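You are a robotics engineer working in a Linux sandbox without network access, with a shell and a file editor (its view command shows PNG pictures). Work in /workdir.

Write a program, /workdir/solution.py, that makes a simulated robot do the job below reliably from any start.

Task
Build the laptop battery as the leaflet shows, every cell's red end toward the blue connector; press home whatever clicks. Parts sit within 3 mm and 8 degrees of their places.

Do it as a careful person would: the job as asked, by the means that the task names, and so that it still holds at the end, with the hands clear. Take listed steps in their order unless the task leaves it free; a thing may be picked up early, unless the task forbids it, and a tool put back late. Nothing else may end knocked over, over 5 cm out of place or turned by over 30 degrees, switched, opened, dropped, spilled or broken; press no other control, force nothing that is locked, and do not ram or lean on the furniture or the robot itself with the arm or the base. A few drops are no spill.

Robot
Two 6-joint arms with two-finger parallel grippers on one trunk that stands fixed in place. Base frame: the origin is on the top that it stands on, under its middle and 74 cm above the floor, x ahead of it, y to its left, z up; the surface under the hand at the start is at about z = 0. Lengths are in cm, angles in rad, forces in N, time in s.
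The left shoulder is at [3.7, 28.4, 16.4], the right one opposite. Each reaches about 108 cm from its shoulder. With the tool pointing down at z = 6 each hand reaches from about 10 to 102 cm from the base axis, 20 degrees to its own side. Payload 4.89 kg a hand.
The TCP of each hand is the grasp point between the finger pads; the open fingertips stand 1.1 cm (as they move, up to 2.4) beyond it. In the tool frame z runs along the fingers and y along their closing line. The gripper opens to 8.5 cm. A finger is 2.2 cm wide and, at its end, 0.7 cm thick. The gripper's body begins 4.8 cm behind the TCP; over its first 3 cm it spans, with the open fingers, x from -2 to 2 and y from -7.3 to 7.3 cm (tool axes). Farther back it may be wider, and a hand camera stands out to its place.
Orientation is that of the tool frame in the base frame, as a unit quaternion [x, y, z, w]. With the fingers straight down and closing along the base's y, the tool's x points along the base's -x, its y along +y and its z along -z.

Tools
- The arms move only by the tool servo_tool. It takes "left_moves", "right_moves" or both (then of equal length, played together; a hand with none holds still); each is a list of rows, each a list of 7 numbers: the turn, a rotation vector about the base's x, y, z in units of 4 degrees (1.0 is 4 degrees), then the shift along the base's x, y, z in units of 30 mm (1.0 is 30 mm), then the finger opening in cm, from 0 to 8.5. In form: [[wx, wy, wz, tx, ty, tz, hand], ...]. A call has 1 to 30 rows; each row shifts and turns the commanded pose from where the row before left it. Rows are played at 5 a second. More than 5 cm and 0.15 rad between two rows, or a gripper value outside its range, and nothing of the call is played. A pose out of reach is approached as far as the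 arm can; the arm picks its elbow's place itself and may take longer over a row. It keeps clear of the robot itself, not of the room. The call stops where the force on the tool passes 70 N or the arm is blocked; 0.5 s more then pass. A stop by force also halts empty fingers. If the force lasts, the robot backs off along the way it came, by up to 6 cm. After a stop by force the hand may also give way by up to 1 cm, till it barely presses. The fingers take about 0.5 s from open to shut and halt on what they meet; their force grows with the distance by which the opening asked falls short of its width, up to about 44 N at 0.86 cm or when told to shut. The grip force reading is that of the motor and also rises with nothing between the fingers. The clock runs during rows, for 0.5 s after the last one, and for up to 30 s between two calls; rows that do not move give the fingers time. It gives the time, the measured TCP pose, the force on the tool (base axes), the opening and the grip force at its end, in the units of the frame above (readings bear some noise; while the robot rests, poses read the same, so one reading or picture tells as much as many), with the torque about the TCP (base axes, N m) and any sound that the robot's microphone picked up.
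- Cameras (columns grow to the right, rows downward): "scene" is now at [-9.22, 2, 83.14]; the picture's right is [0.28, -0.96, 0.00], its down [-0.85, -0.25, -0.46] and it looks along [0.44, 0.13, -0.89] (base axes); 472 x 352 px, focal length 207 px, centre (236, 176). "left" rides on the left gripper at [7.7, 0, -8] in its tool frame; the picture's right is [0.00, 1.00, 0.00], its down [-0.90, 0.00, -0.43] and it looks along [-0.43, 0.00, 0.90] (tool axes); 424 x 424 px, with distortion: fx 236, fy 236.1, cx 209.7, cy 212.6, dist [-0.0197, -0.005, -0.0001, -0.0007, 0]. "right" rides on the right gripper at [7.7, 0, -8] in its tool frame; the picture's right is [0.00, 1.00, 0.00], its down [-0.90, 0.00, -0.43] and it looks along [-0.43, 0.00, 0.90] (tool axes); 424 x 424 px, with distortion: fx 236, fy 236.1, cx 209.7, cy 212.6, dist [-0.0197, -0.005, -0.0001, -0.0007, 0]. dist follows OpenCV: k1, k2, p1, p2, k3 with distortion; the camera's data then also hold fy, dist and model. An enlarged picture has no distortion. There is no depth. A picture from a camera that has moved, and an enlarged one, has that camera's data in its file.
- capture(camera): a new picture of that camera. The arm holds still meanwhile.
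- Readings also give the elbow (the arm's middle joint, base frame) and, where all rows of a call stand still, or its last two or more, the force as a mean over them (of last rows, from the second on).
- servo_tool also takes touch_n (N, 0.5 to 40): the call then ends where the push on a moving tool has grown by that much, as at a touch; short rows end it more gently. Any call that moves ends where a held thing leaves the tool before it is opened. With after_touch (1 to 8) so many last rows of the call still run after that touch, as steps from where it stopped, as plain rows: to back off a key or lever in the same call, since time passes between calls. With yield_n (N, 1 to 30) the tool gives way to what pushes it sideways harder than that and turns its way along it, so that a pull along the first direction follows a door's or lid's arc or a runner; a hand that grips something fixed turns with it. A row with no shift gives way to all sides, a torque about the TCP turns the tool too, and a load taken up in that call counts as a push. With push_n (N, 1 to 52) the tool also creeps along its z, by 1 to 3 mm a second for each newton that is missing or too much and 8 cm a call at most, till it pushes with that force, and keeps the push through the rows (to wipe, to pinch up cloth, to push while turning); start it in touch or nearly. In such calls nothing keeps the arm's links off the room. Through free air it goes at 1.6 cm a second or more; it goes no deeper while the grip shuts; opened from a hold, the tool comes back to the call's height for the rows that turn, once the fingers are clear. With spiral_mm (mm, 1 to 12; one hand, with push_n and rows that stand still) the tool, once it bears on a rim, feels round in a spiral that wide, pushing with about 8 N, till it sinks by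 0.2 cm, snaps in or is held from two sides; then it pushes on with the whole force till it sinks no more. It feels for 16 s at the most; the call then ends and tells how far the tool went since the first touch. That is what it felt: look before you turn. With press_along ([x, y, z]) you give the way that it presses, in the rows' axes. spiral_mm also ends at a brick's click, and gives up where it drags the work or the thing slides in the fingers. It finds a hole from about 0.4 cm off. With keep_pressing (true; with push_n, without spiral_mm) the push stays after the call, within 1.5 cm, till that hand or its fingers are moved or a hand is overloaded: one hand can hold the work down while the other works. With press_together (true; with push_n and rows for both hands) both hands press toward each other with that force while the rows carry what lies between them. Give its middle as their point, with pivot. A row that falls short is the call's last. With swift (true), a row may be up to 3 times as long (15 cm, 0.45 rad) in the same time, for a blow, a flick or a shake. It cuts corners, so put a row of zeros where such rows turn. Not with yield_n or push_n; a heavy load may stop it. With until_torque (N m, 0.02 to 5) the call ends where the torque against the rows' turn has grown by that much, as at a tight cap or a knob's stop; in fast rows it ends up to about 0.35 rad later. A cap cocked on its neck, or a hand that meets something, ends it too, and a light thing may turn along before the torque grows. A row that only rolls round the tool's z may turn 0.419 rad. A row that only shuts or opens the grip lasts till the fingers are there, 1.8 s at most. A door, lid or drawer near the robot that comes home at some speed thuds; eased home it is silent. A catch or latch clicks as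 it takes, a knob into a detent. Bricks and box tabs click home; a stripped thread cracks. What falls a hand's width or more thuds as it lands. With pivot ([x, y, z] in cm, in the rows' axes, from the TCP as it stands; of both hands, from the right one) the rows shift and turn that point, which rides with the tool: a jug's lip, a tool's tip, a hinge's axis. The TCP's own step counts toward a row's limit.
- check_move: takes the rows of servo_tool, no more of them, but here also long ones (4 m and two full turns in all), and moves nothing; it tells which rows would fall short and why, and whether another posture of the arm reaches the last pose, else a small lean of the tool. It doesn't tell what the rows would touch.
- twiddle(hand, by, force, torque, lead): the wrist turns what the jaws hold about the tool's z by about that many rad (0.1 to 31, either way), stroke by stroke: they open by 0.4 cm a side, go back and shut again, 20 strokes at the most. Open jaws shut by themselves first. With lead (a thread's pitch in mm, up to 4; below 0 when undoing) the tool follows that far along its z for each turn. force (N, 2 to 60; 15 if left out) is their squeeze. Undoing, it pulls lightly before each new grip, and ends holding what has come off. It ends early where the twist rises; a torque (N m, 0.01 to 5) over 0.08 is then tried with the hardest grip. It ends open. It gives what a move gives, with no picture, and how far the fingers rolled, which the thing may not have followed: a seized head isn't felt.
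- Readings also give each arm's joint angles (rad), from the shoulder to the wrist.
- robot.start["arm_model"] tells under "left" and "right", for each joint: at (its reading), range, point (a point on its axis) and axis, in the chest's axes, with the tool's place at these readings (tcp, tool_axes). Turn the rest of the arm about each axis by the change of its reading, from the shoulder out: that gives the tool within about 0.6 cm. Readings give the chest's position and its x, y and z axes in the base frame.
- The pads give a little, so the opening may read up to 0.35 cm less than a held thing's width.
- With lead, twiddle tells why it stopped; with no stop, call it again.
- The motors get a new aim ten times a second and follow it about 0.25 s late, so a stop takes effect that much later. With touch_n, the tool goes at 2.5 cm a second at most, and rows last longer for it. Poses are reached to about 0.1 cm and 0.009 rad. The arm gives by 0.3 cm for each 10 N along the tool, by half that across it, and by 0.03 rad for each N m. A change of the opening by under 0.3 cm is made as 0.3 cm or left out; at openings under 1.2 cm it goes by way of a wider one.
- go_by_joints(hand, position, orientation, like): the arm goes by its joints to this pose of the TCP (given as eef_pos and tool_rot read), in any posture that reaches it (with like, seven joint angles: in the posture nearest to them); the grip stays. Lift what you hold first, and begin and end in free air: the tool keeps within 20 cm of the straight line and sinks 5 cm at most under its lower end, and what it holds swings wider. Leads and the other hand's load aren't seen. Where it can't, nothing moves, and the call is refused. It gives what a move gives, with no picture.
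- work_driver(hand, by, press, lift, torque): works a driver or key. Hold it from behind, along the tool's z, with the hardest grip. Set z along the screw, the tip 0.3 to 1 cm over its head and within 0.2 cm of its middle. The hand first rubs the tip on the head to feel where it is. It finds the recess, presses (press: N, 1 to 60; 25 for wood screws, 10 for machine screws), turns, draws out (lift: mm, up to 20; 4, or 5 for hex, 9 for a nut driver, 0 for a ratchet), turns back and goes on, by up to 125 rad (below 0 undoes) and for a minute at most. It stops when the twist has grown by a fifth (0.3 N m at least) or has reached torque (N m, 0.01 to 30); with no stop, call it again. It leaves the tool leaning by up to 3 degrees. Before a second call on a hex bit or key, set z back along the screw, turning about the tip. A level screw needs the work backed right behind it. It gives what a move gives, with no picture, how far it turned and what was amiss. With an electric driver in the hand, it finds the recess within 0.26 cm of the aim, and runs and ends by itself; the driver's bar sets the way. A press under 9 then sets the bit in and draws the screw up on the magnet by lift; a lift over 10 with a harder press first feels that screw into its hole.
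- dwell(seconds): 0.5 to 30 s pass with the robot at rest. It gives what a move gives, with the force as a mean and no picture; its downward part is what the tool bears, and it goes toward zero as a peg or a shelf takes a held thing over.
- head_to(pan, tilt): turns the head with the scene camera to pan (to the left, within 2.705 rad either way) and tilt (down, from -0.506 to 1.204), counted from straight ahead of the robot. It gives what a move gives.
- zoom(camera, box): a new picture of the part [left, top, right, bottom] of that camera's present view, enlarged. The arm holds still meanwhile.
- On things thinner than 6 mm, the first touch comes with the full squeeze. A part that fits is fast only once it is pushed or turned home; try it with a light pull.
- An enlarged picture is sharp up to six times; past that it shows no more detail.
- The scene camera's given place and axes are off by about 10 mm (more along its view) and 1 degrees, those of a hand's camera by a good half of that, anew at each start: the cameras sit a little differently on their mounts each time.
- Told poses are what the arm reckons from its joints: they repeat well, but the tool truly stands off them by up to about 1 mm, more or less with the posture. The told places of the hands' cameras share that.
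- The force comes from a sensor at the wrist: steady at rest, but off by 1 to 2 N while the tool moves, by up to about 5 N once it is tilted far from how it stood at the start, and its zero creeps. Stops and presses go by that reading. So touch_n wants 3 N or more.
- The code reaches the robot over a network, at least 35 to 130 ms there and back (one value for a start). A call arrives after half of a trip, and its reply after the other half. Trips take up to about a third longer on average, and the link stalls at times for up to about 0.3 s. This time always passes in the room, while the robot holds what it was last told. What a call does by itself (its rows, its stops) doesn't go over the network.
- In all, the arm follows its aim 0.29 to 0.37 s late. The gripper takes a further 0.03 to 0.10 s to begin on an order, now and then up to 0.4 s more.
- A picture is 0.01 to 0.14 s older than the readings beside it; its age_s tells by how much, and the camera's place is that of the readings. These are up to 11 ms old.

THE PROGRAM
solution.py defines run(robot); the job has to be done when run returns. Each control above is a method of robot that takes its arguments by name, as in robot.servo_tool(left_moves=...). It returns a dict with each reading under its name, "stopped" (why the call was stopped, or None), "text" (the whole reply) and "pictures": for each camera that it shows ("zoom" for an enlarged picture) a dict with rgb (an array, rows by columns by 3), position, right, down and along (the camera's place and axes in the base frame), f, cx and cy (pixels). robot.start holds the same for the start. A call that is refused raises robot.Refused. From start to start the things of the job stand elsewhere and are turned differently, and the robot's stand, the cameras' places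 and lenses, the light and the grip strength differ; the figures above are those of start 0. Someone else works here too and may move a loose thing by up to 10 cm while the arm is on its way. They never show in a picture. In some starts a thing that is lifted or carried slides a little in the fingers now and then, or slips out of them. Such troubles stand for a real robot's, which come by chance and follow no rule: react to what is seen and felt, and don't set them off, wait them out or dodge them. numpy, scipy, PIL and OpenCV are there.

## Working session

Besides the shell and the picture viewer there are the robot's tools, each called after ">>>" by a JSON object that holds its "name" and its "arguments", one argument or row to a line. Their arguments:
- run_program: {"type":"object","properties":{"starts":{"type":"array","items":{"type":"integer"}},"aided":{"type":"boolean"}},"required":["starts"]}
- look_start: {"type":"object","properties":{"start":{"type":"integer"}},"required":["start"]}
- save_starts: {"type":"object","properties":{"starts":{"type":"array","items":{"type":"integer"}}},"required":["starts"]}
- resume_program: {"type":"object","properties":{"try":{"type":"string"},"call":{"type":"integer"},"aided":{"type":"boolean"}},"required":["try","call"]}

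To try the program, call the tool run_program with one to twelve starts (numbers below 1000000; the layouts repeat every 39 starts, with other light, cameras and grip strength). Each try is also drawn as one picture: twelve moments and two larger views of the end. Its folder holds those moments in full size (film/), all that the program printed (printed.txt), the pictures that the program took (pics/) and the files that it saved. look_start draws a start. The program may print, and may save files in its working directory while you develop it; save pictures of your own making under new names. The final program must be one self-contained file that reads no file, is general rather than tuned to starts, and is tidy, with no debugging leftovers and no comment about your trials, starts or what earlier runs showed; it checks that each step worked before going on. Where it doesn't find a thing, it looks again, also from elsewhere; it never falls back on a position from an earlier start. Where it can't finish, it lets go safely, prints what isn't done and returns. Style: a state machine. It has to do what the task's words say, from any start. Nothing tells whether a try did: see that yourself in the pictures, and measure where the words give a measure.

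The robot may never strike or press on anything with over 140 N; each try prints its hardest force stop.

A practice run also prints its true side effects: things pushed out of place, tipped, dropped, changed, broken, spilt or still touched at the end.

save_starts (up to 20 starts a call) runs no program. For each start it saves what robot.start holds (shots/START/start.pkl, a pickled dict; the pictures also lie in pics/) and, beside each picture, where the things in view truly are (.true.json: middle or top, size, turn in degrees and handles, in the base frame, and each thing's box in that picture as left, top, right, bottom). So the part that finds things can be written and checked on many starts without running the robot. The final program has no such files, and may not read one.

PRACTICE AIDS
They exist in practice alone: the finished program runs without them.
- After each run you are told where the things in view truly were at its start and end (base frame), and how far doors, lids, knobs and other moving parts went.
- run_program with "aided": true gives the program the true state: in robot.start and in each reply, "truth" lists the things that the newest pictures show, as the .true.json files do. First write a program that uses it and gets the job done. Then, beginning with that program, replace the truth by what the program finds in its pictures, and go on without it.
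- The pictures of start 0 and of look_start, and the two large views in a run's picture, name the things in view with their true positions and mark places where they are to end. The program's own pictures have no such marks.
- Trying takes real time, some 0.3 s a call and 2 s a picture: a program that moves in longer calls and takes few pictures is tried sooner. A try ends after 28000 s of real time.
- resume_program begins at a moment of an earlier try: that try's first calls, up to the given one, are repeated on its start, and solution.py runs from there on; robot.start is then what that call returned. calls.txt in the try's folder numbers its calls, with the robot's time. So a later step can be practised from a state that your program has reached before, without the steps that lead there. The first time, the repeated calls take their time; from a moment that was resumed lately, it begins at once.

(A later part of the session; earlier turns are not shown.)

```bash
cd /workdir && sed -n 286,434p src/g_task.py
```

```text
        arm.set_fingers(grip.width - 0.6 if grip.purpose == "pass" else 0)
        self.bench.sighted = self.bench.sighted and np.linalg.norm(arm.force[:2]) < 3
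        if not arm.has(grip):
            raise Trouble("the fingers missed the %s" % kind.name)
        grip.held = Pose(middle, grip.held.R)

    def check_hold(self):
        """Sees whether the part has slid down in the fingers, or is held elsewhere than by its middle."""
        arm, grip = self.arm, self.arm.grip
        if not arm.has(grip):
            raise Trouble("the %s is no longer in the fingers" % grip.kind.name)
        views = [arm.snap(arm.part_pose.p, max(grip.kind.field, 9))]
        _, as_taken = fit(grip.kind, arm.part_pose, views, vec(0.03, 0.02, 0.03, 0.3, 1, 0.3), arm.pose.R, 0.15)
        pose, support = fit(grip.kind, arm.part_pose, views, vec(0.03, 0.02, 0.4, 0.3, 3, 0.3), arm.pose.R, 0.5)
        if support > max(0.4, as_taken + 0.12):
            grip.held = arm.pose.inverse() @ pose
        pose = grip.kind.astray(arm.part_pose, views[0])
        if pose:
            grip.held = arm.pose.inverse() @ pose
            raise Trouble("the %s is held off its middle" % grip.kind.name)

    def let_go(self, arm, opening):
        arm.grip = None
        arm.set_fingers(opening)
        arm.move(backed_off(arm.aim, 1.0), step=0.35)
        arm.move(backed_off(arm.aim, HOVER), step=1.5)

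    def put_down(self, arm, fall):
        """Lowers the held part, by fall at the most, onto what is under it and leaves it there."""
        arm.feel(arm.aim.raised(-fall), 4, fast_for=fall - 1.1)
        arm.move(arm.aim.raised(0.08))
        self.part.pose = arm.part_pose
        self.let_go(arm, arm.grip.opening)

    def clear_spots(self, grip):
        """Poses of the hand that put the held part down on a clear stretch of the board, the best first."""
        arm, bench, kind = self.arm, self.bench, grip.kind
        along = max(np.eye(3), key=lambda axis: (abs(axis @ grip.landing) < 0.75) * (axis @ kind.size))
        resting, floor, things = axes(along, -grip.landing).T, bench.floor(), self.things(arm) + self.bases
        options = []
        for (u, v), yaw in product(Bench.CLEARINGS, range(0, 360, 45)):
            pose = bench.board @ Pose((u, v, grip.landing_height), turn(UP, yaw) @ resting)
            if arm.side * (pose.p[1] - bench.board.p[1]) > -14 and all(map(bench.over_board, pose(corners(kind.size + 1)))):
                tool, room = grip.tool_at(pose), min(solid.distance(pose(kind.points)).min() for solid in things)
                awkward = abs(arm.roll(tool)) / 90 + 2 * abs(np.sin(np.radians(yaw))) + 3 * (pose.cm_from(grip.part_pose) < 3)
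                if room > 0.8:
                    options.append((pose.cm_from(arm.pose) / 25 + awkward - min(room, 4), tool))
        return [tool for _, tool in sorted(options, key=lambda option: option[0])
                if arm.clearance(tool, grip.opening, things) > 0.6 and arm.clearance(tool.raised(0.3), grip.width, floor) > 0.1]

    def workable(self, tool):
        """Whether the held part, put down from this pose, leaves room for a grip that gets on with it."""
        kind, pose = self.part.kind, laid_flat(tool @ self.arm.grip.held)
        return self.any_room(chain(kind.fitting_grips(pose, self.place), kind.righting_grips(pose)))

    def is_free(self, tool, stops):
        """Carries the held part to over a spot, and looks whether something has come to lie there meanwhile."""
        arm = self.arm
        arm.move(*stops, step=2.5)
        view = arm.snap(tool(arm.grip.held.p), 14)
        view.hide([self.part.kind.solid(arm.part_pose)], 0.4)
        self.bench.take_in(view)
        return arm.clearance(tool, arm.grip.opening, self.things(arm), arm.load) > 0.4

    def note_fall(self, pose):
        """Expects the part, which has left the fingers at pose, to lie below that."""
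        bench, part = self.bench, self.part
        rest = bench.top + 0.6 if bench.over_shell(pose.p) else bench.ground(pose.p)
        part.pose = pose.raised(min(0, rest + min(part.kind.size) / 2 - pose.p[2]))
        part.proven = part.pressed = part.inverted = False
        bench.sighted = bench.sighted and not bench.over_shell(pose.p, 5)

    # fitting

    def feel_in(self, seat):
        """Lowers the part at and round its seat, going on from wherever it got lower, till it sinks in; False if never."""
        arm, bench, kind = self.arm, self.bench, self.place.kind
        battery, opening = bench.battery(), arm.grip.width + kind.release
        drop = next(d for d in np.arange(0, 1.3, 0.05) if d > 1.1 or arm.clearance(arm.grip.tool_at(seat.raised(d)), opening, battery) > -0.03)
        drop = drop if drop > 0.18 and not kind.snaps else -0.1 - 0.04 * kind.gentle

        def gap_at(spot):
            along, across, around = spot * kind.steps
            goal = arm.grip.tool_at(seat.shifted(bench.shell.R @ vec(along, across, 0)) @ spin(UP, around))
            over = goal.raised(kind.entry + 0.1)
            arm.move(arm.aim.raised(np.clip(over.p[2] - arm.aim.p[2], 0, 0.5)), over, step=0.7)
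            arm.settle()
            if arm.feel(goal.raised(drop), kind.gentle):
                arm.play([arm.aim.raised(0.03)])
            return arm.pose.p[2] - goal.p[2]

        nudges = sorted(product(range(-3, 4), range(-3, 4), (0, 1, -1)), key=lambda n: np.linalg.norm(n * vec(1.1, 1, 1.9)))
        gaps, centre = {}, (0, 0, 0)
        while len(gaps) < 23:
            spot = next(spot for spot in (tuple(np.add(centre, nudge)) for nudge in nudges) if spot not in gaps)
            gaps[spot] = gap_at(spot)
            if self.snapped or gaps[spot] < max(kind.caught, drop + 0.15):
                return True
            if gaps[spot] < gaps[centre] - kind.lead:
                centre = spot
        lowest = min(gaps, key=gaps.get)
        sunk = kind.snaps and gaps[lowest] < min(np.median(list(gaps.values())) - 0.15, kind.caught + 0.3)
        return sunk and gap_at(lowest) < gaps[lowest] + 0.08

    @property
    def snapped(self):
        """Whether a catch has been heard to take for the place that is being filled."""
        return self.place.kind.snaps and self.left.snaps + self.right.snaps > self.place.snaps_before

    def tips_on(self, x):
        """The hand that stands with its shut fingertips on the part's top, x along from its middle."""
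        pose, kind = self.part.pose, self.part.kind
        return handy(self.arm, shut_tips(pose((x, 0, kind.size[2] / 2)), pose.R @ np.cross(kind.closing, UP)))

    @staticmethod
    def height_under(arm, tips):
        """How much higher than expected the shut fingertips meet what is under them."""
        arm.feel(tips.raised(-0.7), 5, fast_for=arm.aim.p[2] - tips.p[2] - 0.8)
        return arm.pose.p[2] - tips.p[2]


class Assembly(Crew):
    """The state machine.  Each state is a method that returns the name of the next state."""

    TRIES, SETBACKS = 24, 80
    CALIBRATION_VIEWS = ((90, 36, 24, 18, 0), (90, -8, 19, 12, 0), (0, 4, 22, 12, -8), (0, 2, 32, 12, 0), (0, 4, 22, 12, 8),
                         (-90, -8, 19, 12, 0), (-90, 36, 24, 18, 0))

    def __init__(self, robot):
        super().__init__(robot)
        self.troubles = (Trouble, robot.Refused, ArithmeticError, ValueError, RuntimeError, cv2.error)
        self.setbacks = 0
        self.grip = None        # the grip that is planned
        self.lost = None        # where a part was last expected in vain
        self.heights = []       # how much too high the part that was put in last stands, at each point felt
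        self.lean = 0.0         # of the plate that was inspected last, in degrees toward the connector
        self.overhang = 0.0     # of the protection board's top edge, toward the far side

    def run(self):
        state = "survey"
        while state != "end":
            try:
                state = getattr(self, state)()
            except self.troubles as trouble:
                print("%s: %s" % (state, trouble))
                self.setbacks += 1
                state = "end" if self.setbacks > self.SETBACKS + 4 else "leave" if self.setbacks > self.SETBACKS else "recover"
        missing = [str(place) for place in (self.bench.places if self.bench else leaflet_steps()) if not place.filled]
        print("Not done: " + "; ".join(missing) if missing else "The battery is built.")
```

```bash
cd /workdir && sed -n 700,913p src/g_task.py
```

```text
                options.append((tool.cm_from(giver.aim) / 15 + abs(giver.roll(tool)) / 90 + abs(u - 14) / 10, tool))
        options.sort(key=lambda option: option[0])
        stops = next(filter(None, (self.low_route(giver, tool) for _, tool in options[2 * part.failures:] or options)), None)
        part.failures += 1
        if stops is None:
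            raise Trouble("no room to hand the %s over" % kind.name)
        giver.move(*stops, step=2.5)
        part.pose = giver.part_pose
        self.to_post(taker)
        self.arm, views = taker, []
        for swing in (-25, 25) if kind is PLATE else ():
            if self.look(taker, part.pose.p, 19, 60, bearing(toward) + swing, 30, views):
                views.append(taker.snap(part.pose.p, kind.field))
        pose, support = fit(kind, part.pose, views, vec(0.3, 0.2, 0.3, 6, 5, 2), giver.pose.R, 0.5)
        part.pose = pose if support > 0.3 else part.pose
        self.grip = self.plan_grip(kind.fitting_grips(part.pose, self.place), part)
        if self.grip is None:
            raise Trouble("the other hand cannot take the %s" % kind.name)
        part.failures -= 1
        return "pick"

    def set_aside(self):
        """Puts the part down on a clear stretch of the board, rolled over if the grip is for that."""
        arm, bench, part, grip = self.arm, self.bench, self.part, self.arm.grip
        wanted = part.kind is self.place.kind
        spots = self.clear_spots(grip)
        spots = spots[min(3 * part.failures, len(spots) // 2):][:30]
        part.failures += 1
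        for tool in chain(filter(self.workable, spots) if wanted and grip.purpose == "move" else (), spots):
            stops = self.low_route(arm, tool.raised(3), then=[tool])
            if stops and self.is_free(tool, stops):
                self.put_down(arm, 3.4)
                part.failures, part.inverted = 0, part.inverted and grip.purpose != "roll"
                if part.kind is COVER:
                    bench.places[-1].upright = [place for place in bench.places if isinstance(place.kind, Slab)]
                return "examine" if wanted and grip.purpose == "roll" else "choose"
        self.put_down(arm, arm.part_pose.p[2] - bench.ground(arm.part_pose.p))
        raise Trouble("no room to put the %s aside" % part.kind.name)

    # putting it in

    def insert(self):
        """Carries the part to its place and lowers it in by feel."""
        arm, bench, part, kind = self.arm, self.bench, self.part, self.part.kind
        for _ in range(2):
            self.sight_shell(arm)
            seat = (self.seat_for(arm.grip) or [None])[0]
            stops = seat and self.low_route(arm, arm.grip.tool_at(seat).raised(kind.entry + 1.2), kind.size[0] < 10)
            if not stops:
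                raise Trouble("no way to the place of the %s" % kind.name)
            arm.move(*stops, step=2.5)
            self.check_hold()
            bench.sighted = False
            if not arm.feel(arm.grip.tool_at(seat).raised(kind.entry + 0.1), 5, step=0.25) and self.feel_in(seat):
                if kind.slide:
                    arm.feel(arm.aim.shifted(kind.slide * bench.shell.R[:, 1]), 4, step=0.06)
                part.pose = seat
                self.let_go(arm, arm.grip.width + kind.release)
                return "press"
            arm.move(arm.aim.raised(2), step=1.0)
            if kind is COVER:
                break
        part.failures += 1
        raise Trouble("the %s does not go in" % kind.name)

    def press(self):
        """Feels with shut fingers how high the part stands, and presses it home where it is made to snap or sits tight."""
        arm, part, kind = self.arm, self.part, self.part.kind
        self.heights = []
        for x in kind.press_points:
            tips = self.tips_on(x)
            self.go(arm, tips.raised(2.5), 0)
            self.bench.sighted = False
            height = self.height_under(arm, tips)
            force = 52 if kind.snaps and not self.snapped else 20 if height > 0.12 else 0
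            if force and -0.4 < height < kind.caught + 0.25:
                arm.push(force, tips.p[2] - 0.4)
                arm.move(tips.raised(height + 0.7), step=0.5)
                height = self.height_under(arm, tips)
            self.heights.append(height)
            arm.move(tips.raised(2.5), step=1.0)
        part.pressed = True
        return "check"

    def check(self):
        """Judges whether the part is home: by its snap, by how high it stands, and by sight where it has play."""
        arm, bench, place, part, kind = self.arm, self.bench, self.place, self.part, self.part.kind
        home = all(abs(height) < 0.28 for height in self.heights)
        if kind.snaps:
            home = self.snapped
            part.inverted = kind is CLAMP and not home and abs(self.heights[0]) < 0.12
        elif home and kind.play is not None:
            twin = bench.shell.inverse() @ part.pose
            self.sight_shell(arm)
            seat = bench.shell @ twin
            if not self.look(arm, seat.p, 19, 3, bearing(-bench.board.R[:, 1]), 60):
                raise Trouble("no view of the %s" % kind.name)
            part.pose, support = fit(kind, seat, [arm.snap(seat.p, kind.field)], vec(0.3, 0.2, 0.01, 0.5, 0.5, 3), seat.R, 0.5)
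            off = np.abs(seat.local(part.pose.p)[:2])
            home = np.all(off < kind.play) and part.pose.degrees_from(seat) < 6 and support > (0.4 if kind is CIRCUIT else 0.6)
        if home:
            place.filled = True
            bench.parts.remove(part)
        else:
            print("The %s is not home." % kind.name)
            part.proven = False
        return "choose"

    # keeping the thin parts upright

    def inspect_circuit(self):
        """Looks down on the protection board to see whether it leans in its channel."""
        self.arm = arm = self.right
        bench, circuit = self.bench, self.place.upright[0]
        self.sight_shell(arm)
        self.make_way(arm, bench.shell.p)
        seat = bench.seats(circuit)[0]
        if circuit.corrections < 8 and self.look(arm, seat.p, 19, 3, bearing(-bench.board.R[:, 1]), 60):
            self.overhang = CIRCUIT.overhang(arm.snap(seat.p, CIRCUIT.field), seat)
            if abs(self.overhang) > 0.125:
                circuit.corrections += 1
                return "prop_up"
        self.place.upright.pop(0)
        return "choose"

    def prop_up(self):
        """Sets the shut fingertips on the leaning board's top edge, between two clamps, and draws it upright."""
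        arm, bench = self.arm, self.bench
        seat = bench.seats(self.place.upright[0])[0]
        tips = handy(arm, shut_tips(seat((-1.0, self.overhang, CIRCUIT.size[2] / 2)), seat.R[:, 0]))
        back = -1.3 * self.overhang * seat.R[:, 1]
        self.go(arm, tips.raised(2.5), 0)
        bench.sighted = False
        self.height_under(arm, tips)
        pressing = arm.aim.raised(-0.1)
        arm.play([pressing] + arm.sweep(pressing, pressing.shifted(back), step=0.08) + [pressing.shifted(back)] * 2)
        arm.move(arm.aim.raised(0.5), step=0.15)
        arm.move(arm.aim.raised(2), step=1.0)
        return "choose"

    def inspect_plate(self):
        """Looks along a contact plate in the shell to see whether it has come to lean, or has left its slot."""
        self.arm = arm = self.right
        bench, plate = self.bench, self.place.upright[0]
        self.sight_shell(arm)
        self.make_way(arm, bench.shell.p)
        seat = bench.seats(plate)[0]
        if plate.corrections < 8 and self.look(arm, seat((0, -1.3, 0.5)), 17, 45, bearing(-bench.shell.R[:, 1]), 0):
            pose, support = STANDING_PLATE.measure(seat, [arm.snap(seat((0, -1.0, 0.6)), 5.5)])
            self.lean = np.degrees(np.arcsin(pose.R[:, 2] @ seat.R[:, 0]))
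            if support < 0.5 or abs(self.lean) > 4.5:
                plate.corrections += 1
                if support >= 0.5 and plate.corrections % 3:
                    return "straighten"
                plate.filled = False
                bench.parts.append(Part(PLATE, seat))
                return "choose"
        self.place.upright.pop(0)
        return "choose"

    def straighten(self):
        """Sets the open fingers astride the leaning plate's near top corner, which stands clear, and pushes it upright."""
        arm, bench = self.arm, self.bench
        seat = bench.seats(self.place.upright[0])[0]
        tips = handy(arm, shut_tips(seat((0, -1.9 - PAD_HALF, 0.58)), seat.R[:, 1]))
        self.go(arm, tips.raised(2.5), 1.5)
        bench.sighted = False
        arm.feel(tips, 4, fast_for=1.6)
        if arm.pose.p[2] < tips.p[2] + 0.15:
            arm.feel(tips.shifted(seat.R @ vec(-np.sign(self.lean) * arm.width / 2, 0.1, 0)), 4, step=0.08)
            arm.move(tips, step=0.15)
        arm.move(tips.raised(2.5), step=0.7)
        return "choose"

    # trouble and the end

    def recover(self):
        """Backs the hands off and sees what they still hold, so that the job can be taken up again from what is seen."""
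        held = any(arm.grip for arm in self.arms)
        for arm in sorted(self.arms, key=lambda arm: arm.grip is not None):
            if not arm.is_at(arm.aim, 0.2, 1):
                arm.play(arm.sweep(arm.aim, arm.pose, step=1.0))
            if arm.grip:
                arm.set_fingers(0)
                if not arm.has(arm.grip):
                    self.note_fall(arm.part_pose)
                    arm.grip = None
            if arm.station is None and arm.pose.p[2] < TRAVEL_HEIGHT + 3:
                if arm.grip is None:
                    arm.set_fingers(max(arm.opening, arm.width + 0.6))
                outward = square_to(arm.aim.p - arm.base, UP) * max(0, 2.5 - arm.elbow_room(arm.aim))
                arm.feel(backed_off(arm.aim, 2.5).shifted(outward), 20, step=0.4)
        if self.bench is None:
            return "survey"
        self.bench.sighted = False
        holder = next((arm for arm in self.arms if arm.grip), None)
        if holder:
            self.to_post(self.other(holder))
            self.arm = holder
            return "set_aside"
        return "examine" if held else "choose" if self.place else "calibrate"

    def leave(self):
        """Puts down what is still held and takes both hands clear of the work."""
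        if self.bench is not None:
            for arm in sorted(self.arms, key=lambda arm: (arm.grip is None, arm.station == "overhead")):
                if arm.grip:
                    self.put_down(arm, arm.part_pose.p[2] - self.bench.ground(arm.part_pose.p))
                self.to_post(arm)
        return "end"


def run(robot):
    Assembly(robot).run()
```

```bash
cd /workdir && cat src/a_geom.py src/b_arm.py
```

```text
"""Builds the laptop battery of the leaflet.  Lengths are in cm, forces in N, angles in degrees unless said."""
from functools import lru_cache
from itertools import chain, combinations, islice, product

import cv2
import numpy as np
from scipy.ndimage import gaussian_filter1d, map_coordinates
from scipy.optimize import least_squares
from scipy.spatial import ConvexHull
from scipy.spatial.transform import Rotation

# ---------------------------------------------------------------- geometry

X, Y, UP = np.eye(3)
DOWN = np.diag([-1.0, 1.0, -1.0])


def vec(*values):
    return np.array(values, float)


def unit(v):
    return v / np.linalg.norm(v)


def turn(axis, degrees):
    return Rotation.from_rotvec(unit(np.asarray(axis, float)) * np.radians(degrees)).as_matrix()


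def rotvec(matrix):
    return Rotation.from_matrix(matrix).as_rotvec()


def angle_between(a, b):
    return np.degrees(np.arccos(np.clip(unit(a) @ unit(b), -1, 1)))


def bearing(v):
    return np.degrees(np.arctan2(v[1], v[0]))


def square_to(v, normal):
    """The unit vector nearest to v that is square to a unit normal."""
    return unit(v - (v @ normal) * normal)


def wrap(degrees, period=360):
    return (degrees + period / 2) % period - period / 2


def axes(x, z):
    """Right-handed axes with z as given and x as near to the given one as can be."""
    z = unit(np.asarray(z, float))
    y = unit(np.cross(z, x))
    return np.column_stack([np.cross(y, z), y, z])


class Pose:
    """A place and three axes."""

    def __init__(self, p, R=np.eye(3)):
        self.p, self.R = np.array(p, float), np.array(R, float)

    def __call__(self, points):
        return np.asarray(points, float) @ self.R.T + self.p

    def __matmul__(self, other):
        return Pose(self(other.p), self.R @ other.R)

    def local(self, points):
        return (np.asarray(points, float) - self.p) @ self.R

    def inverse(self):
        return Pose(-self.p @ self.R, self.R.T)

    def shifted(self, by):
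        return Pose(self.p + by, self.R)

    def raised(self, by):
        return self.shifted(UP * by)

    def turned(self, rotation, about):
        return Pose(about + rotation @ (self.p - about), rotation @ self.R)

    def degrees_from(self, other):
        return np.degrees(np.linalg.norm(rotvec(self.R @ other.R.T)))

    def cm_from(self, other):
        return np.linalg.norm(self.p - other.p)


def flat_pose(p, yaw):
    return Pose(p, turn(UP, yaw))


def spin(axis, degrees):
    return Pose((0, 0, 0), turn(axis, degrees))


class Solid:
    """A box, or a cylinder along its own x, that the arms keep clear of."""

    def __init__(self, pose, size, cylinder=False):
        self.pose, self.half, self.cylinder = pose, np.asarray(size, float) / 2, cylinder

    def distance(self, points):
        q = np.abs(self.pose.local(np.atleast_2d(points)))
        if self.cylinder:
            q = np.column_stack([q[:, 0], np.hypot(q[:, 1], q[:, 2])]) - self.half[:2]
        else:
            q = q - self.half
        return np.linalg.norm(np.maximum(q, 0), axis=1) + np.minimum(q.max(axis=1), 0)

    def corners(self, margin=0.0):
        return self.pose(corners(2 * (self.half + margin)))


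def corners(size, middle=(0, 0, 0)):
    return np.array(list(product((-0.5, 0.5), repeat=3))) * size + middle


def bevelled(size, bevel):
    return np.vstack([corners(size - 2 * bevel * (1 - axis)) for axis in np.eye(3)])


def ring(middle, radius, a, b, count=24):
    t = np.linspace(0, 2 * np.pi, count, endpoint=False)[:, None]
    return np.asarray(middle) + radius * (np.cos(t) * a + np.sin(t) * b)


def skin(ranges, step):
    """Points all over the faces of the box that spans these ranges."""
    ticks = [np.linspace(lo, hi, int(np.ceil(abs(hi - lo) / step)) + 1) for lo, hi in ranges]
    grid = np.stack(np.meshgrid(*ticks, indexing="ij"), axis=-1)
    outside = np.ones(grid.shape[:3], bool)
    outside[1:-1, 1:-1, 1:-1] = False
    return grid[outside]


# ---------------------------------------------------------------- the arms

class Trouble(Exception):
    """A step did not work out; the state machine decides what comes next."""


CAMERA = Pose((7.7, 0, -8), turn(Y, -25.5) @ turn(UP, 90))
OPEN = 8.5
PAD_HALF = 1.1
UPPER_ARM, FOREARM, WRIST_LINK, WRIST_TO_TCP, WRIST_OFFSET = 42.5, 39.2, 10.0, 24.2, 13.35
FOLDED, SPAN, ROLL_RANGE = 17.5, 92, 169
TRAVEL_HEIGHT = 9.5
PALM = (((-2, 2), (-6.5, 6.5), (-7.8, -5.2)), ((-3.8, 3.8), (-4.3, 4.3), (-14, -7.8)),
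        ((4, 9.6), (-2.6, 2.6), (-11.5, -7.3)), ((-5.6, -3.8), (-2.6, 2.6), (-12, -7.4)))
FINGER_BOXES = 8
# The head camera's mast between the arms: its foot, the block on that, and the pole.
MAST = [Solid(Pose((0, 0, 4), turn(Y, 90)), (8, 11.2, 11.2), cylinder=True), Solid(Pose((-1, 0, 9)), (17, 5.6, 3)),
        Solid(Pose((-7.6, 0, 40), turn(Y, 77.5)), (62, 4.8, 4.8), cylinder=True)]


def fingertip(opening):
    """How far the fingertips stand beyond the TCP."""
    return np.sqrt(32.66 - (opening / 2 - 0.53) ** 2) - 3.32


def hand_boxes(opening):
    """The fingers and then the rest of the hand as boxes, each given by its ranges along the tool's axes."""
    tip, face = fingertip(opening), opening / 2
    finger = np.array([((-PAD_HALF, PAD_HALF), (face, face + 0.68), (tip - 3.7, tip)),
                       ((-0.75, 0.75), (face + 0.68, face + 1.35), (tip - 3.2, tip - 0.6)),
                       ((-1.4, 1.4), (face + 0.3, face + 2.2), (tip - 4.8, tip - 3.2)),
                       ((-1.7, 1.7), (face + 0.3, face + 3.2), (tip - 7, tip - 4.8))])
    return np.vstack([finger, finger * [[1], [-1], [1]], PALM])


def hand_solids(tool, opening):
    return [Solid(tool @ Pose(box.mean(axis=1)), np.ptp(box, axis=1)) for box in hand_boxes(opening)]


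@lru_cache(maxsize=None)
def hand_points(opening):
    return np.vstack([skin(box, np.clip(np.ptp(box, axis=1).min() / 2, 0.35, 1.2)) for box in hand_boxes(opening)])


class Arm:
    """One arm with its gripper and its camera."""

    def __init__(self, robot, name):
        self.robot, self.name = robot, name
        self.side = 1 if name == "left" else -1
        self.base = np.add(robot.start["chest position"], robot.start["arm_model"][name]["point"][0])
        self.lens = robot.start["pictures"][name]
        self.mount, self.white, self.calibrated = Pose((0, 0, 0)), None, False
        self.offset = np.zeros(3)   # from this arm's pictures to the frame that both arms share
        self.bias = np.zeros(3)     # from its pose readings to that frame
        self.felt = np.zeros(3)     # the share of that which only a touch has shown
        self.snaps = 0
        self.station = None         # the name of the place where it waits
        self.grip = None            # how it holds a part
        self.read(robot.start)
        self.aim, self.opening = self.pose, OPEN
        told = (self.pose @ CAMERA).local(self.lens["position"])
        self.camera = CAMERA @ Pose(told * (np.abs(told) > 0.25))   # its told place on the hand, but for the readings' noise
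        self.align(self.lens)

    @property
    def load(self):
        """Points of the held part, in the tool's frame."""
        return None if self.grip is None else self.grip.held(self.grip.kind.points)

    @property
    def part_pose(self):
        return self.pose @ self.grip.held

    # readings

    def read(self, reply):
        rotation = Rotation.from_quat(reply[self.name + "_tool_rot"]).as_matrix()
        self.pose = Pose(reply[self.name + "_eef_pos"] + self.bias, rotation)
        self.width = reply[self.name + "_gripper_width"]
        self.force = np.array(reply[self.name + "_wrist_force"])
        self.snaps += any("snap" in line or "click" in line for line in reply["text"].splitlines() if line.startswith("heard"))

    def align(self, picture):
        """Brings the pose readings into line with the place that a picture tells for the camera."""
        self.correct(picture["position"] + self.offset + self.felt - self.pose(self.camera.p))

    def trim(self, change):
        """Corrects the pose readings for good, by what a touch has shown."""
        self.felt = self.felt + change
        self.correct(change)

    def correct(self, change):
        self.bias, self.pose, self.aim = self.bias + change, self.pose.shifted(change), self.aim.shifted(change)

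    # kinematics

    def wrist(self, p, z):
        """The wrist's middle, the way that the arm points, and the way from the forearm's end to the wrist."""
        middle = p - WRIST_TO_TCP * z
        out = (middle - self.base)[:2]
        pan = np.arctan2(out[1], out[0]) + self.side * np.arcsin(min(1, WRIST_OFFSET / np.linalg.norm(out)))
        ahead = vec(np.cos(pan), np.sin(pan), 0)
        return middle, ahead, unit(np.cross(z, np.cross(UP, ahead)))

    def roll(self, pose):
        z, x = pose.R[:, 2], -pose.R[:, 0]
        link = self.wrist(pose.p, z)[2]
        return np.degrees(np.arctan2(np.cross(x, link) @ z, link @ x))

    def posed(self, p, z, roll):
        return Pose(p, axes(-turn(-z, roll) @ self.wrist(p, z)[2], z))

    def forearm_end(self, pose):
        """How far out from the shoulder, and how far up, the forearm ends."""
        middle, ahead, link = self.wrist(pose.p, pose.R[:, 2])
        joint = middle - WRIST_LINK * link - self.base
        return joint @ ahead, joint[2]

    def elbow_room(self, pose):
        """How much farther the wrist is from the shoulder than where the arm folds onto itself."""
        return np.hypot(*self.forearm_end(pose)) - FOLDED

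    def links(self, pose):
        """Middles of balls of 5 cm radius that fill the wrist and the forearm; None if the pose is beyond reach."""
        z = pose.R[:, 2]
        middle, ahead, link = self.wrist(pose.p, z)
        joint, (out, up) = middle - WRIST_LINK * link, self.forearm_end(pose)
        span = np.hypot(out, up)
        if not 10 < span < UPPER_ARM + FOREARM - 0.7 or np.linalg.norm((middle - self.base)[:2]) < 20:
            return None
        lift = np.arctan2(up, out) + np.arccos((span ** 2 + UPPER_ARM ** 2 - FOREARM ** 2) / (2 * span * UPPER_ARM))
        elbow = self.base + UPPER_ARM * (np.cos(lift) * ahead + np.sin(lift) * UP)
        spine = [pose.p - 16 * z, middle, middle - 4 * z, middle + 3 * link, joint - 4 * link, joint,
                 self.base + out * ahead + up * UP, elbow]
        return np.vstack([np.linspace(a, b, 4) for a, b in zip(spine, spine[1:])])

    def clearance(self, pose, opening, solids, load=None):
        """The least distance from the hand, its load and the arm to the solids; negative if the pose won't do."""
        balls = self.links(pose)
        if balls is None:
            return -9.0
        hand = hand_points(round(opening, 1))
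        points = pose(hand if load is None else np.vstack([hand, load]))
        least = min(9.0, self.elbow_room(pose), (ROLL_RANGE - abs(self.roll(pose))) / 2)
        for solid in solids:
            least = min(least, solid.distance(balls).min() - 5)
            if solid.distance(pose.p)[0] < 20:
                least = min(least, solid.distance(points).min())
        return least

    def sweep(self, a, b, step=4.0, swing=7.5):
        """Poses from a to b, with the wrist rolling the way that its range allows."""
        roll_a, roll_b = self.roll(a), self.roll(b)
        count = int(np.ceil(max(a.cm_from(b) / step, a.degrees_from(b) / swing, 1e-6)))
        plain = a.degrees_from(b) < 20 and abs(roll_b - roll_a) < 180
        rotation = rotvec(b.R @ a.R.T)
        while True:
            poses = []
            for t in np.arange(1, count + 1) / count:
                p = a.p + (b.p - a.p) * t
                if plain:
                    poses.append(Pose(p, Rotation.from_rotvec(rotation * t).as_matrix() @ a.R))
                else:
                    z = unit(a.R[:, 2] * (1 - t) + b.R[:, 2] * t)
                    poses.append(self.posed(p, z, roll_a + (roll_b - roll_a) * t))
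            widest = max(p.degrees_from(q) for p, q in zip([a] + poses, poses))
            if widest <= swing + 0.3:
                return poses
            count = int(np.ceil(count * widest / swing))

    def trail(self, start, stops, **pace):
        return [p for a, b in zip([start] + stops, stops) for p in self.sweep(a, b, **pace)]

    def rows(self, poses, opening):
        return [[float(v) for v in (*np.degrees(rotvec(b.R @ a.R.T)) / 4, *(b.p - a.p) / 3, opening)]
                for a, b in zip([self.aim] + poses, poses)]

    # planning

    def reaches(self, stops):
        """Asks the robot whether it can pass through these poses."""
        for step in (2.5, 4, 6, 9, 14, 22, 40):
            poses = self.trail(self.aim, stops, step=step, swing=3 * step)
            if len(poses) <= 30:
                break
        try:
            reply = self.robot.check_move(**{self.name + "_moves": self.rows(poses[:30], self.opening)})
        except self.robot.Refused:
            return False
        return "every row is in reach" in reply["text"]

    def route(self, goal, solids, opening=OPEN, then=(), ways=()):
        """Stops on a free way to goal, from where the arm can also go on through the poses of then; or None.

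        The given ways are tried before the arm's own.
        """
        start, load = self.aim, self.load
        opening = opening if self.grip is None else self.grip.width
        margin = min(1.0, *(self.clearance(end, opening, solids, load) for end in (start, goal))) - 0.05
        if self.links(goal) is None:
            return None
        refusals = 0
        for stops in chain(ways, self.ways(goal, lambda pose: self.clearance(pose, opening, solids, load))):
            stops = [b for a, b in zip([start] + stops, stops) if a.cm_from(b) > 0.01 or a.degrees_from(b) > 0.1] or [goal]
            poses = self.trail(start, stops, step=2.0, swing=10)
            room = (self.clearance(p, opening, solids, load) - self.berth(p, start, goal, margin) for p in poses)
            if all(r >= 0 for r in room):
                if self.reaches(stops + list(then)):
                    return stops
                refusals += 1
                if refusals > 1 + len(ways):
                    break
        return None

    def ways(self, goal, room):
        """Lists of stops that may lead to goal, the plainest first; room tells how free a pose is."""
        start = self.aim
        height = max(TRAVEL_HEIGHT, min(start.p[2], goal.p[2]))

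        def lifted(*poses):
            return [pose.raised(max(0, height - pose.p[2])) for pose in poses]

        def abreast(*poses):
            return [pose.shifted(vec(np.clip(pose.p[0], 30, 36) - pose.p[0], 0, 3)) for pose in poses]

        risen, over = lifted(start, goal)
        middle = self.posed(vec(31, (start.p[1] + goal.p[1]) / 2, max(height, 18)), -UP, (self.roll(start) + self.roll(goal)) / 2)
        yield from ([goal], [risen, over, goal], [risen, middle, over, goal], [risen, *abreast(risen, over), over, goal],
                    [risen, middle, goal], [middle, goal])
        for wide in (5, 9):
            leave, enter = (max((pose.shifted(vec(0, aside, 1)) for aside in (0, wide, -wide)), key=room) for pose in (start, goal))
            risen, over = lifted(leave, enter)
            yield [leave, risen, *abreast(risen, over), over, enter, goal]

    @staticmethod
    def berth(pose, start, goal, at_ends):
        """The room to leave round the arm: more in mid-way, where it is fast and cuts corners."""
        away = min(np.linalg.norm((pose.p - end.p)[:2]) for end in (start, goal))
        return min(1.4, at_ends + 0.2 * away)

    # moving

    def play(self, poses, **options):
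        """Runs through the poses, one to a row; True if a touch ended it."""
        for first in range(0, len(poses), 30):
            batch = poses[first:first + 30]
            reply = self.robot.servo_tool(**{self.name + "_moves": self.rows(batch, self.opening)}, **options)
            self.read(reply)
            self.station = None
            stopped = reply["stopped"]
            self.aim = self.pose if stopped else batch[-1]
            if not stopped:
                continue
            if "as much as was asked" in stopped:
                return True
            if "left the tool" in stopped:
                raise Trouble("the part slipped out of the fingers")
            raise Trouble("the %s arm was stopped: %s" % (self.name, stopped))
        return False

    def move(self, *stops, opening=None, step=4.0):
        """Goes through free air to the last stop and makes sure that it got there."""
        if opening is not None and self.grip is None:
            self.opening = opening
        goal = stops[-1]
        self.play(self.trail(self.aim, list(stops), step=step) + [goal])
        for attempt in range(5):
            if self.is_at(goal, 0.14, 0.7) or not self.is_at(goal, 4, 20) or np.linalg.norm(self.force) > 12:
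                break
            if attempt % 2:
                self.aim = self.pose
            self.play(self.sweep(self.aim, goal, step=1.0) + [goal])
        if not self.is_at(goal, 0.3, 1.5):
            raise Trouble("the %s arm fell short" % self.name)

    def is_at(self, goal, cm, degrees):
        return self.pose.cm_from(goal) < cm and self.pose.degrees_from(goal) < degrees

    def settle(self):
        """Trims the last of the sideways error off the pose, for a close fit."""
        goal = self.aim
        for _ in range(4):
            error = (goal.p - self.pose.p) * (1, 1, 0)
            if np.linalg.norm(error) < 0.045:
                return
            self.play([goal.shifted(0.7 * error)])
            self.aim = goal

    def feel(self, goal, force=4.0, step=0.12, fast_for=0.0):
        """Creeps straight to goal, the first stretch briskly; True if it met something on the way."""
        way = goal.p - self.aim.p
        fast_for = min(fast_for, np.linalg.norm(way) - 0.05)
        poses, start = [], self.aim
        if fast_for > 0:
            start = Pose(self.aim.p + unit(way) * fast_for, goal.R)
            poses = self.sweep(self.aim, start, step=0.45)
        return self.play(poses + self.sweep(start, goal, step=step) + [goal], touch_n=force)

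    def push(self, most, lowest):
        """Presses down ever harder till a catch snaps, the force is reached or the TCP is as low as told, and eases off again.

        It gives way to the sides, so as not to drag the work along.
        """
        snaps, aims = self.snaps, [self.aim]
        for _ in range(12):
            if self.snaps > snaps or self.force[2] > most - 2 or self.pose.p[2] < lowest:
                break
            self.play([self.aim.shifted(0.02 * self.force * (1, 1, 0)).raised(-min(0.25, 0.03 * (most - self.force[2])))])
            aims.append(self.aim)
        self.play(aims[::-1])

    def set_fingers(self, opening):
        self.opening = min(OPEN, opening)
        self.play([self.aim] * 2)

    def has(self, grip):
        """Whether the fingers stand as far apart as they should in that grip."""
        return max(0.06, grip.narrowest - 0.38) < self.width < grip.width + 0.35

    def snap(self, target=None, field=None):
        """A picture, enlarged round target so that it spans field cm there."""
        box = [0.0, 0.0, 424.0, 424.0]
        if target is not None:
            x, y, depth = (self.pose @ self.camera @ self.mount).local(target)
            f = self.lens["f"]
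            half = np.clip(f * field / 2 / depth, 35.5, 211)
            middle = np.clip(vec(self.lens["cx"] + f * x / depth, self.lens["cy"] + f * y / depth), half, 424 - half)
            box = [float(v) for v in (*(middle - half), *(middle + half))]
        picture = self.robot.zoom(camera=self.name, box=box)["pictures"]["zoom"]
        self.align(picture)
        return View(picture, self)
```

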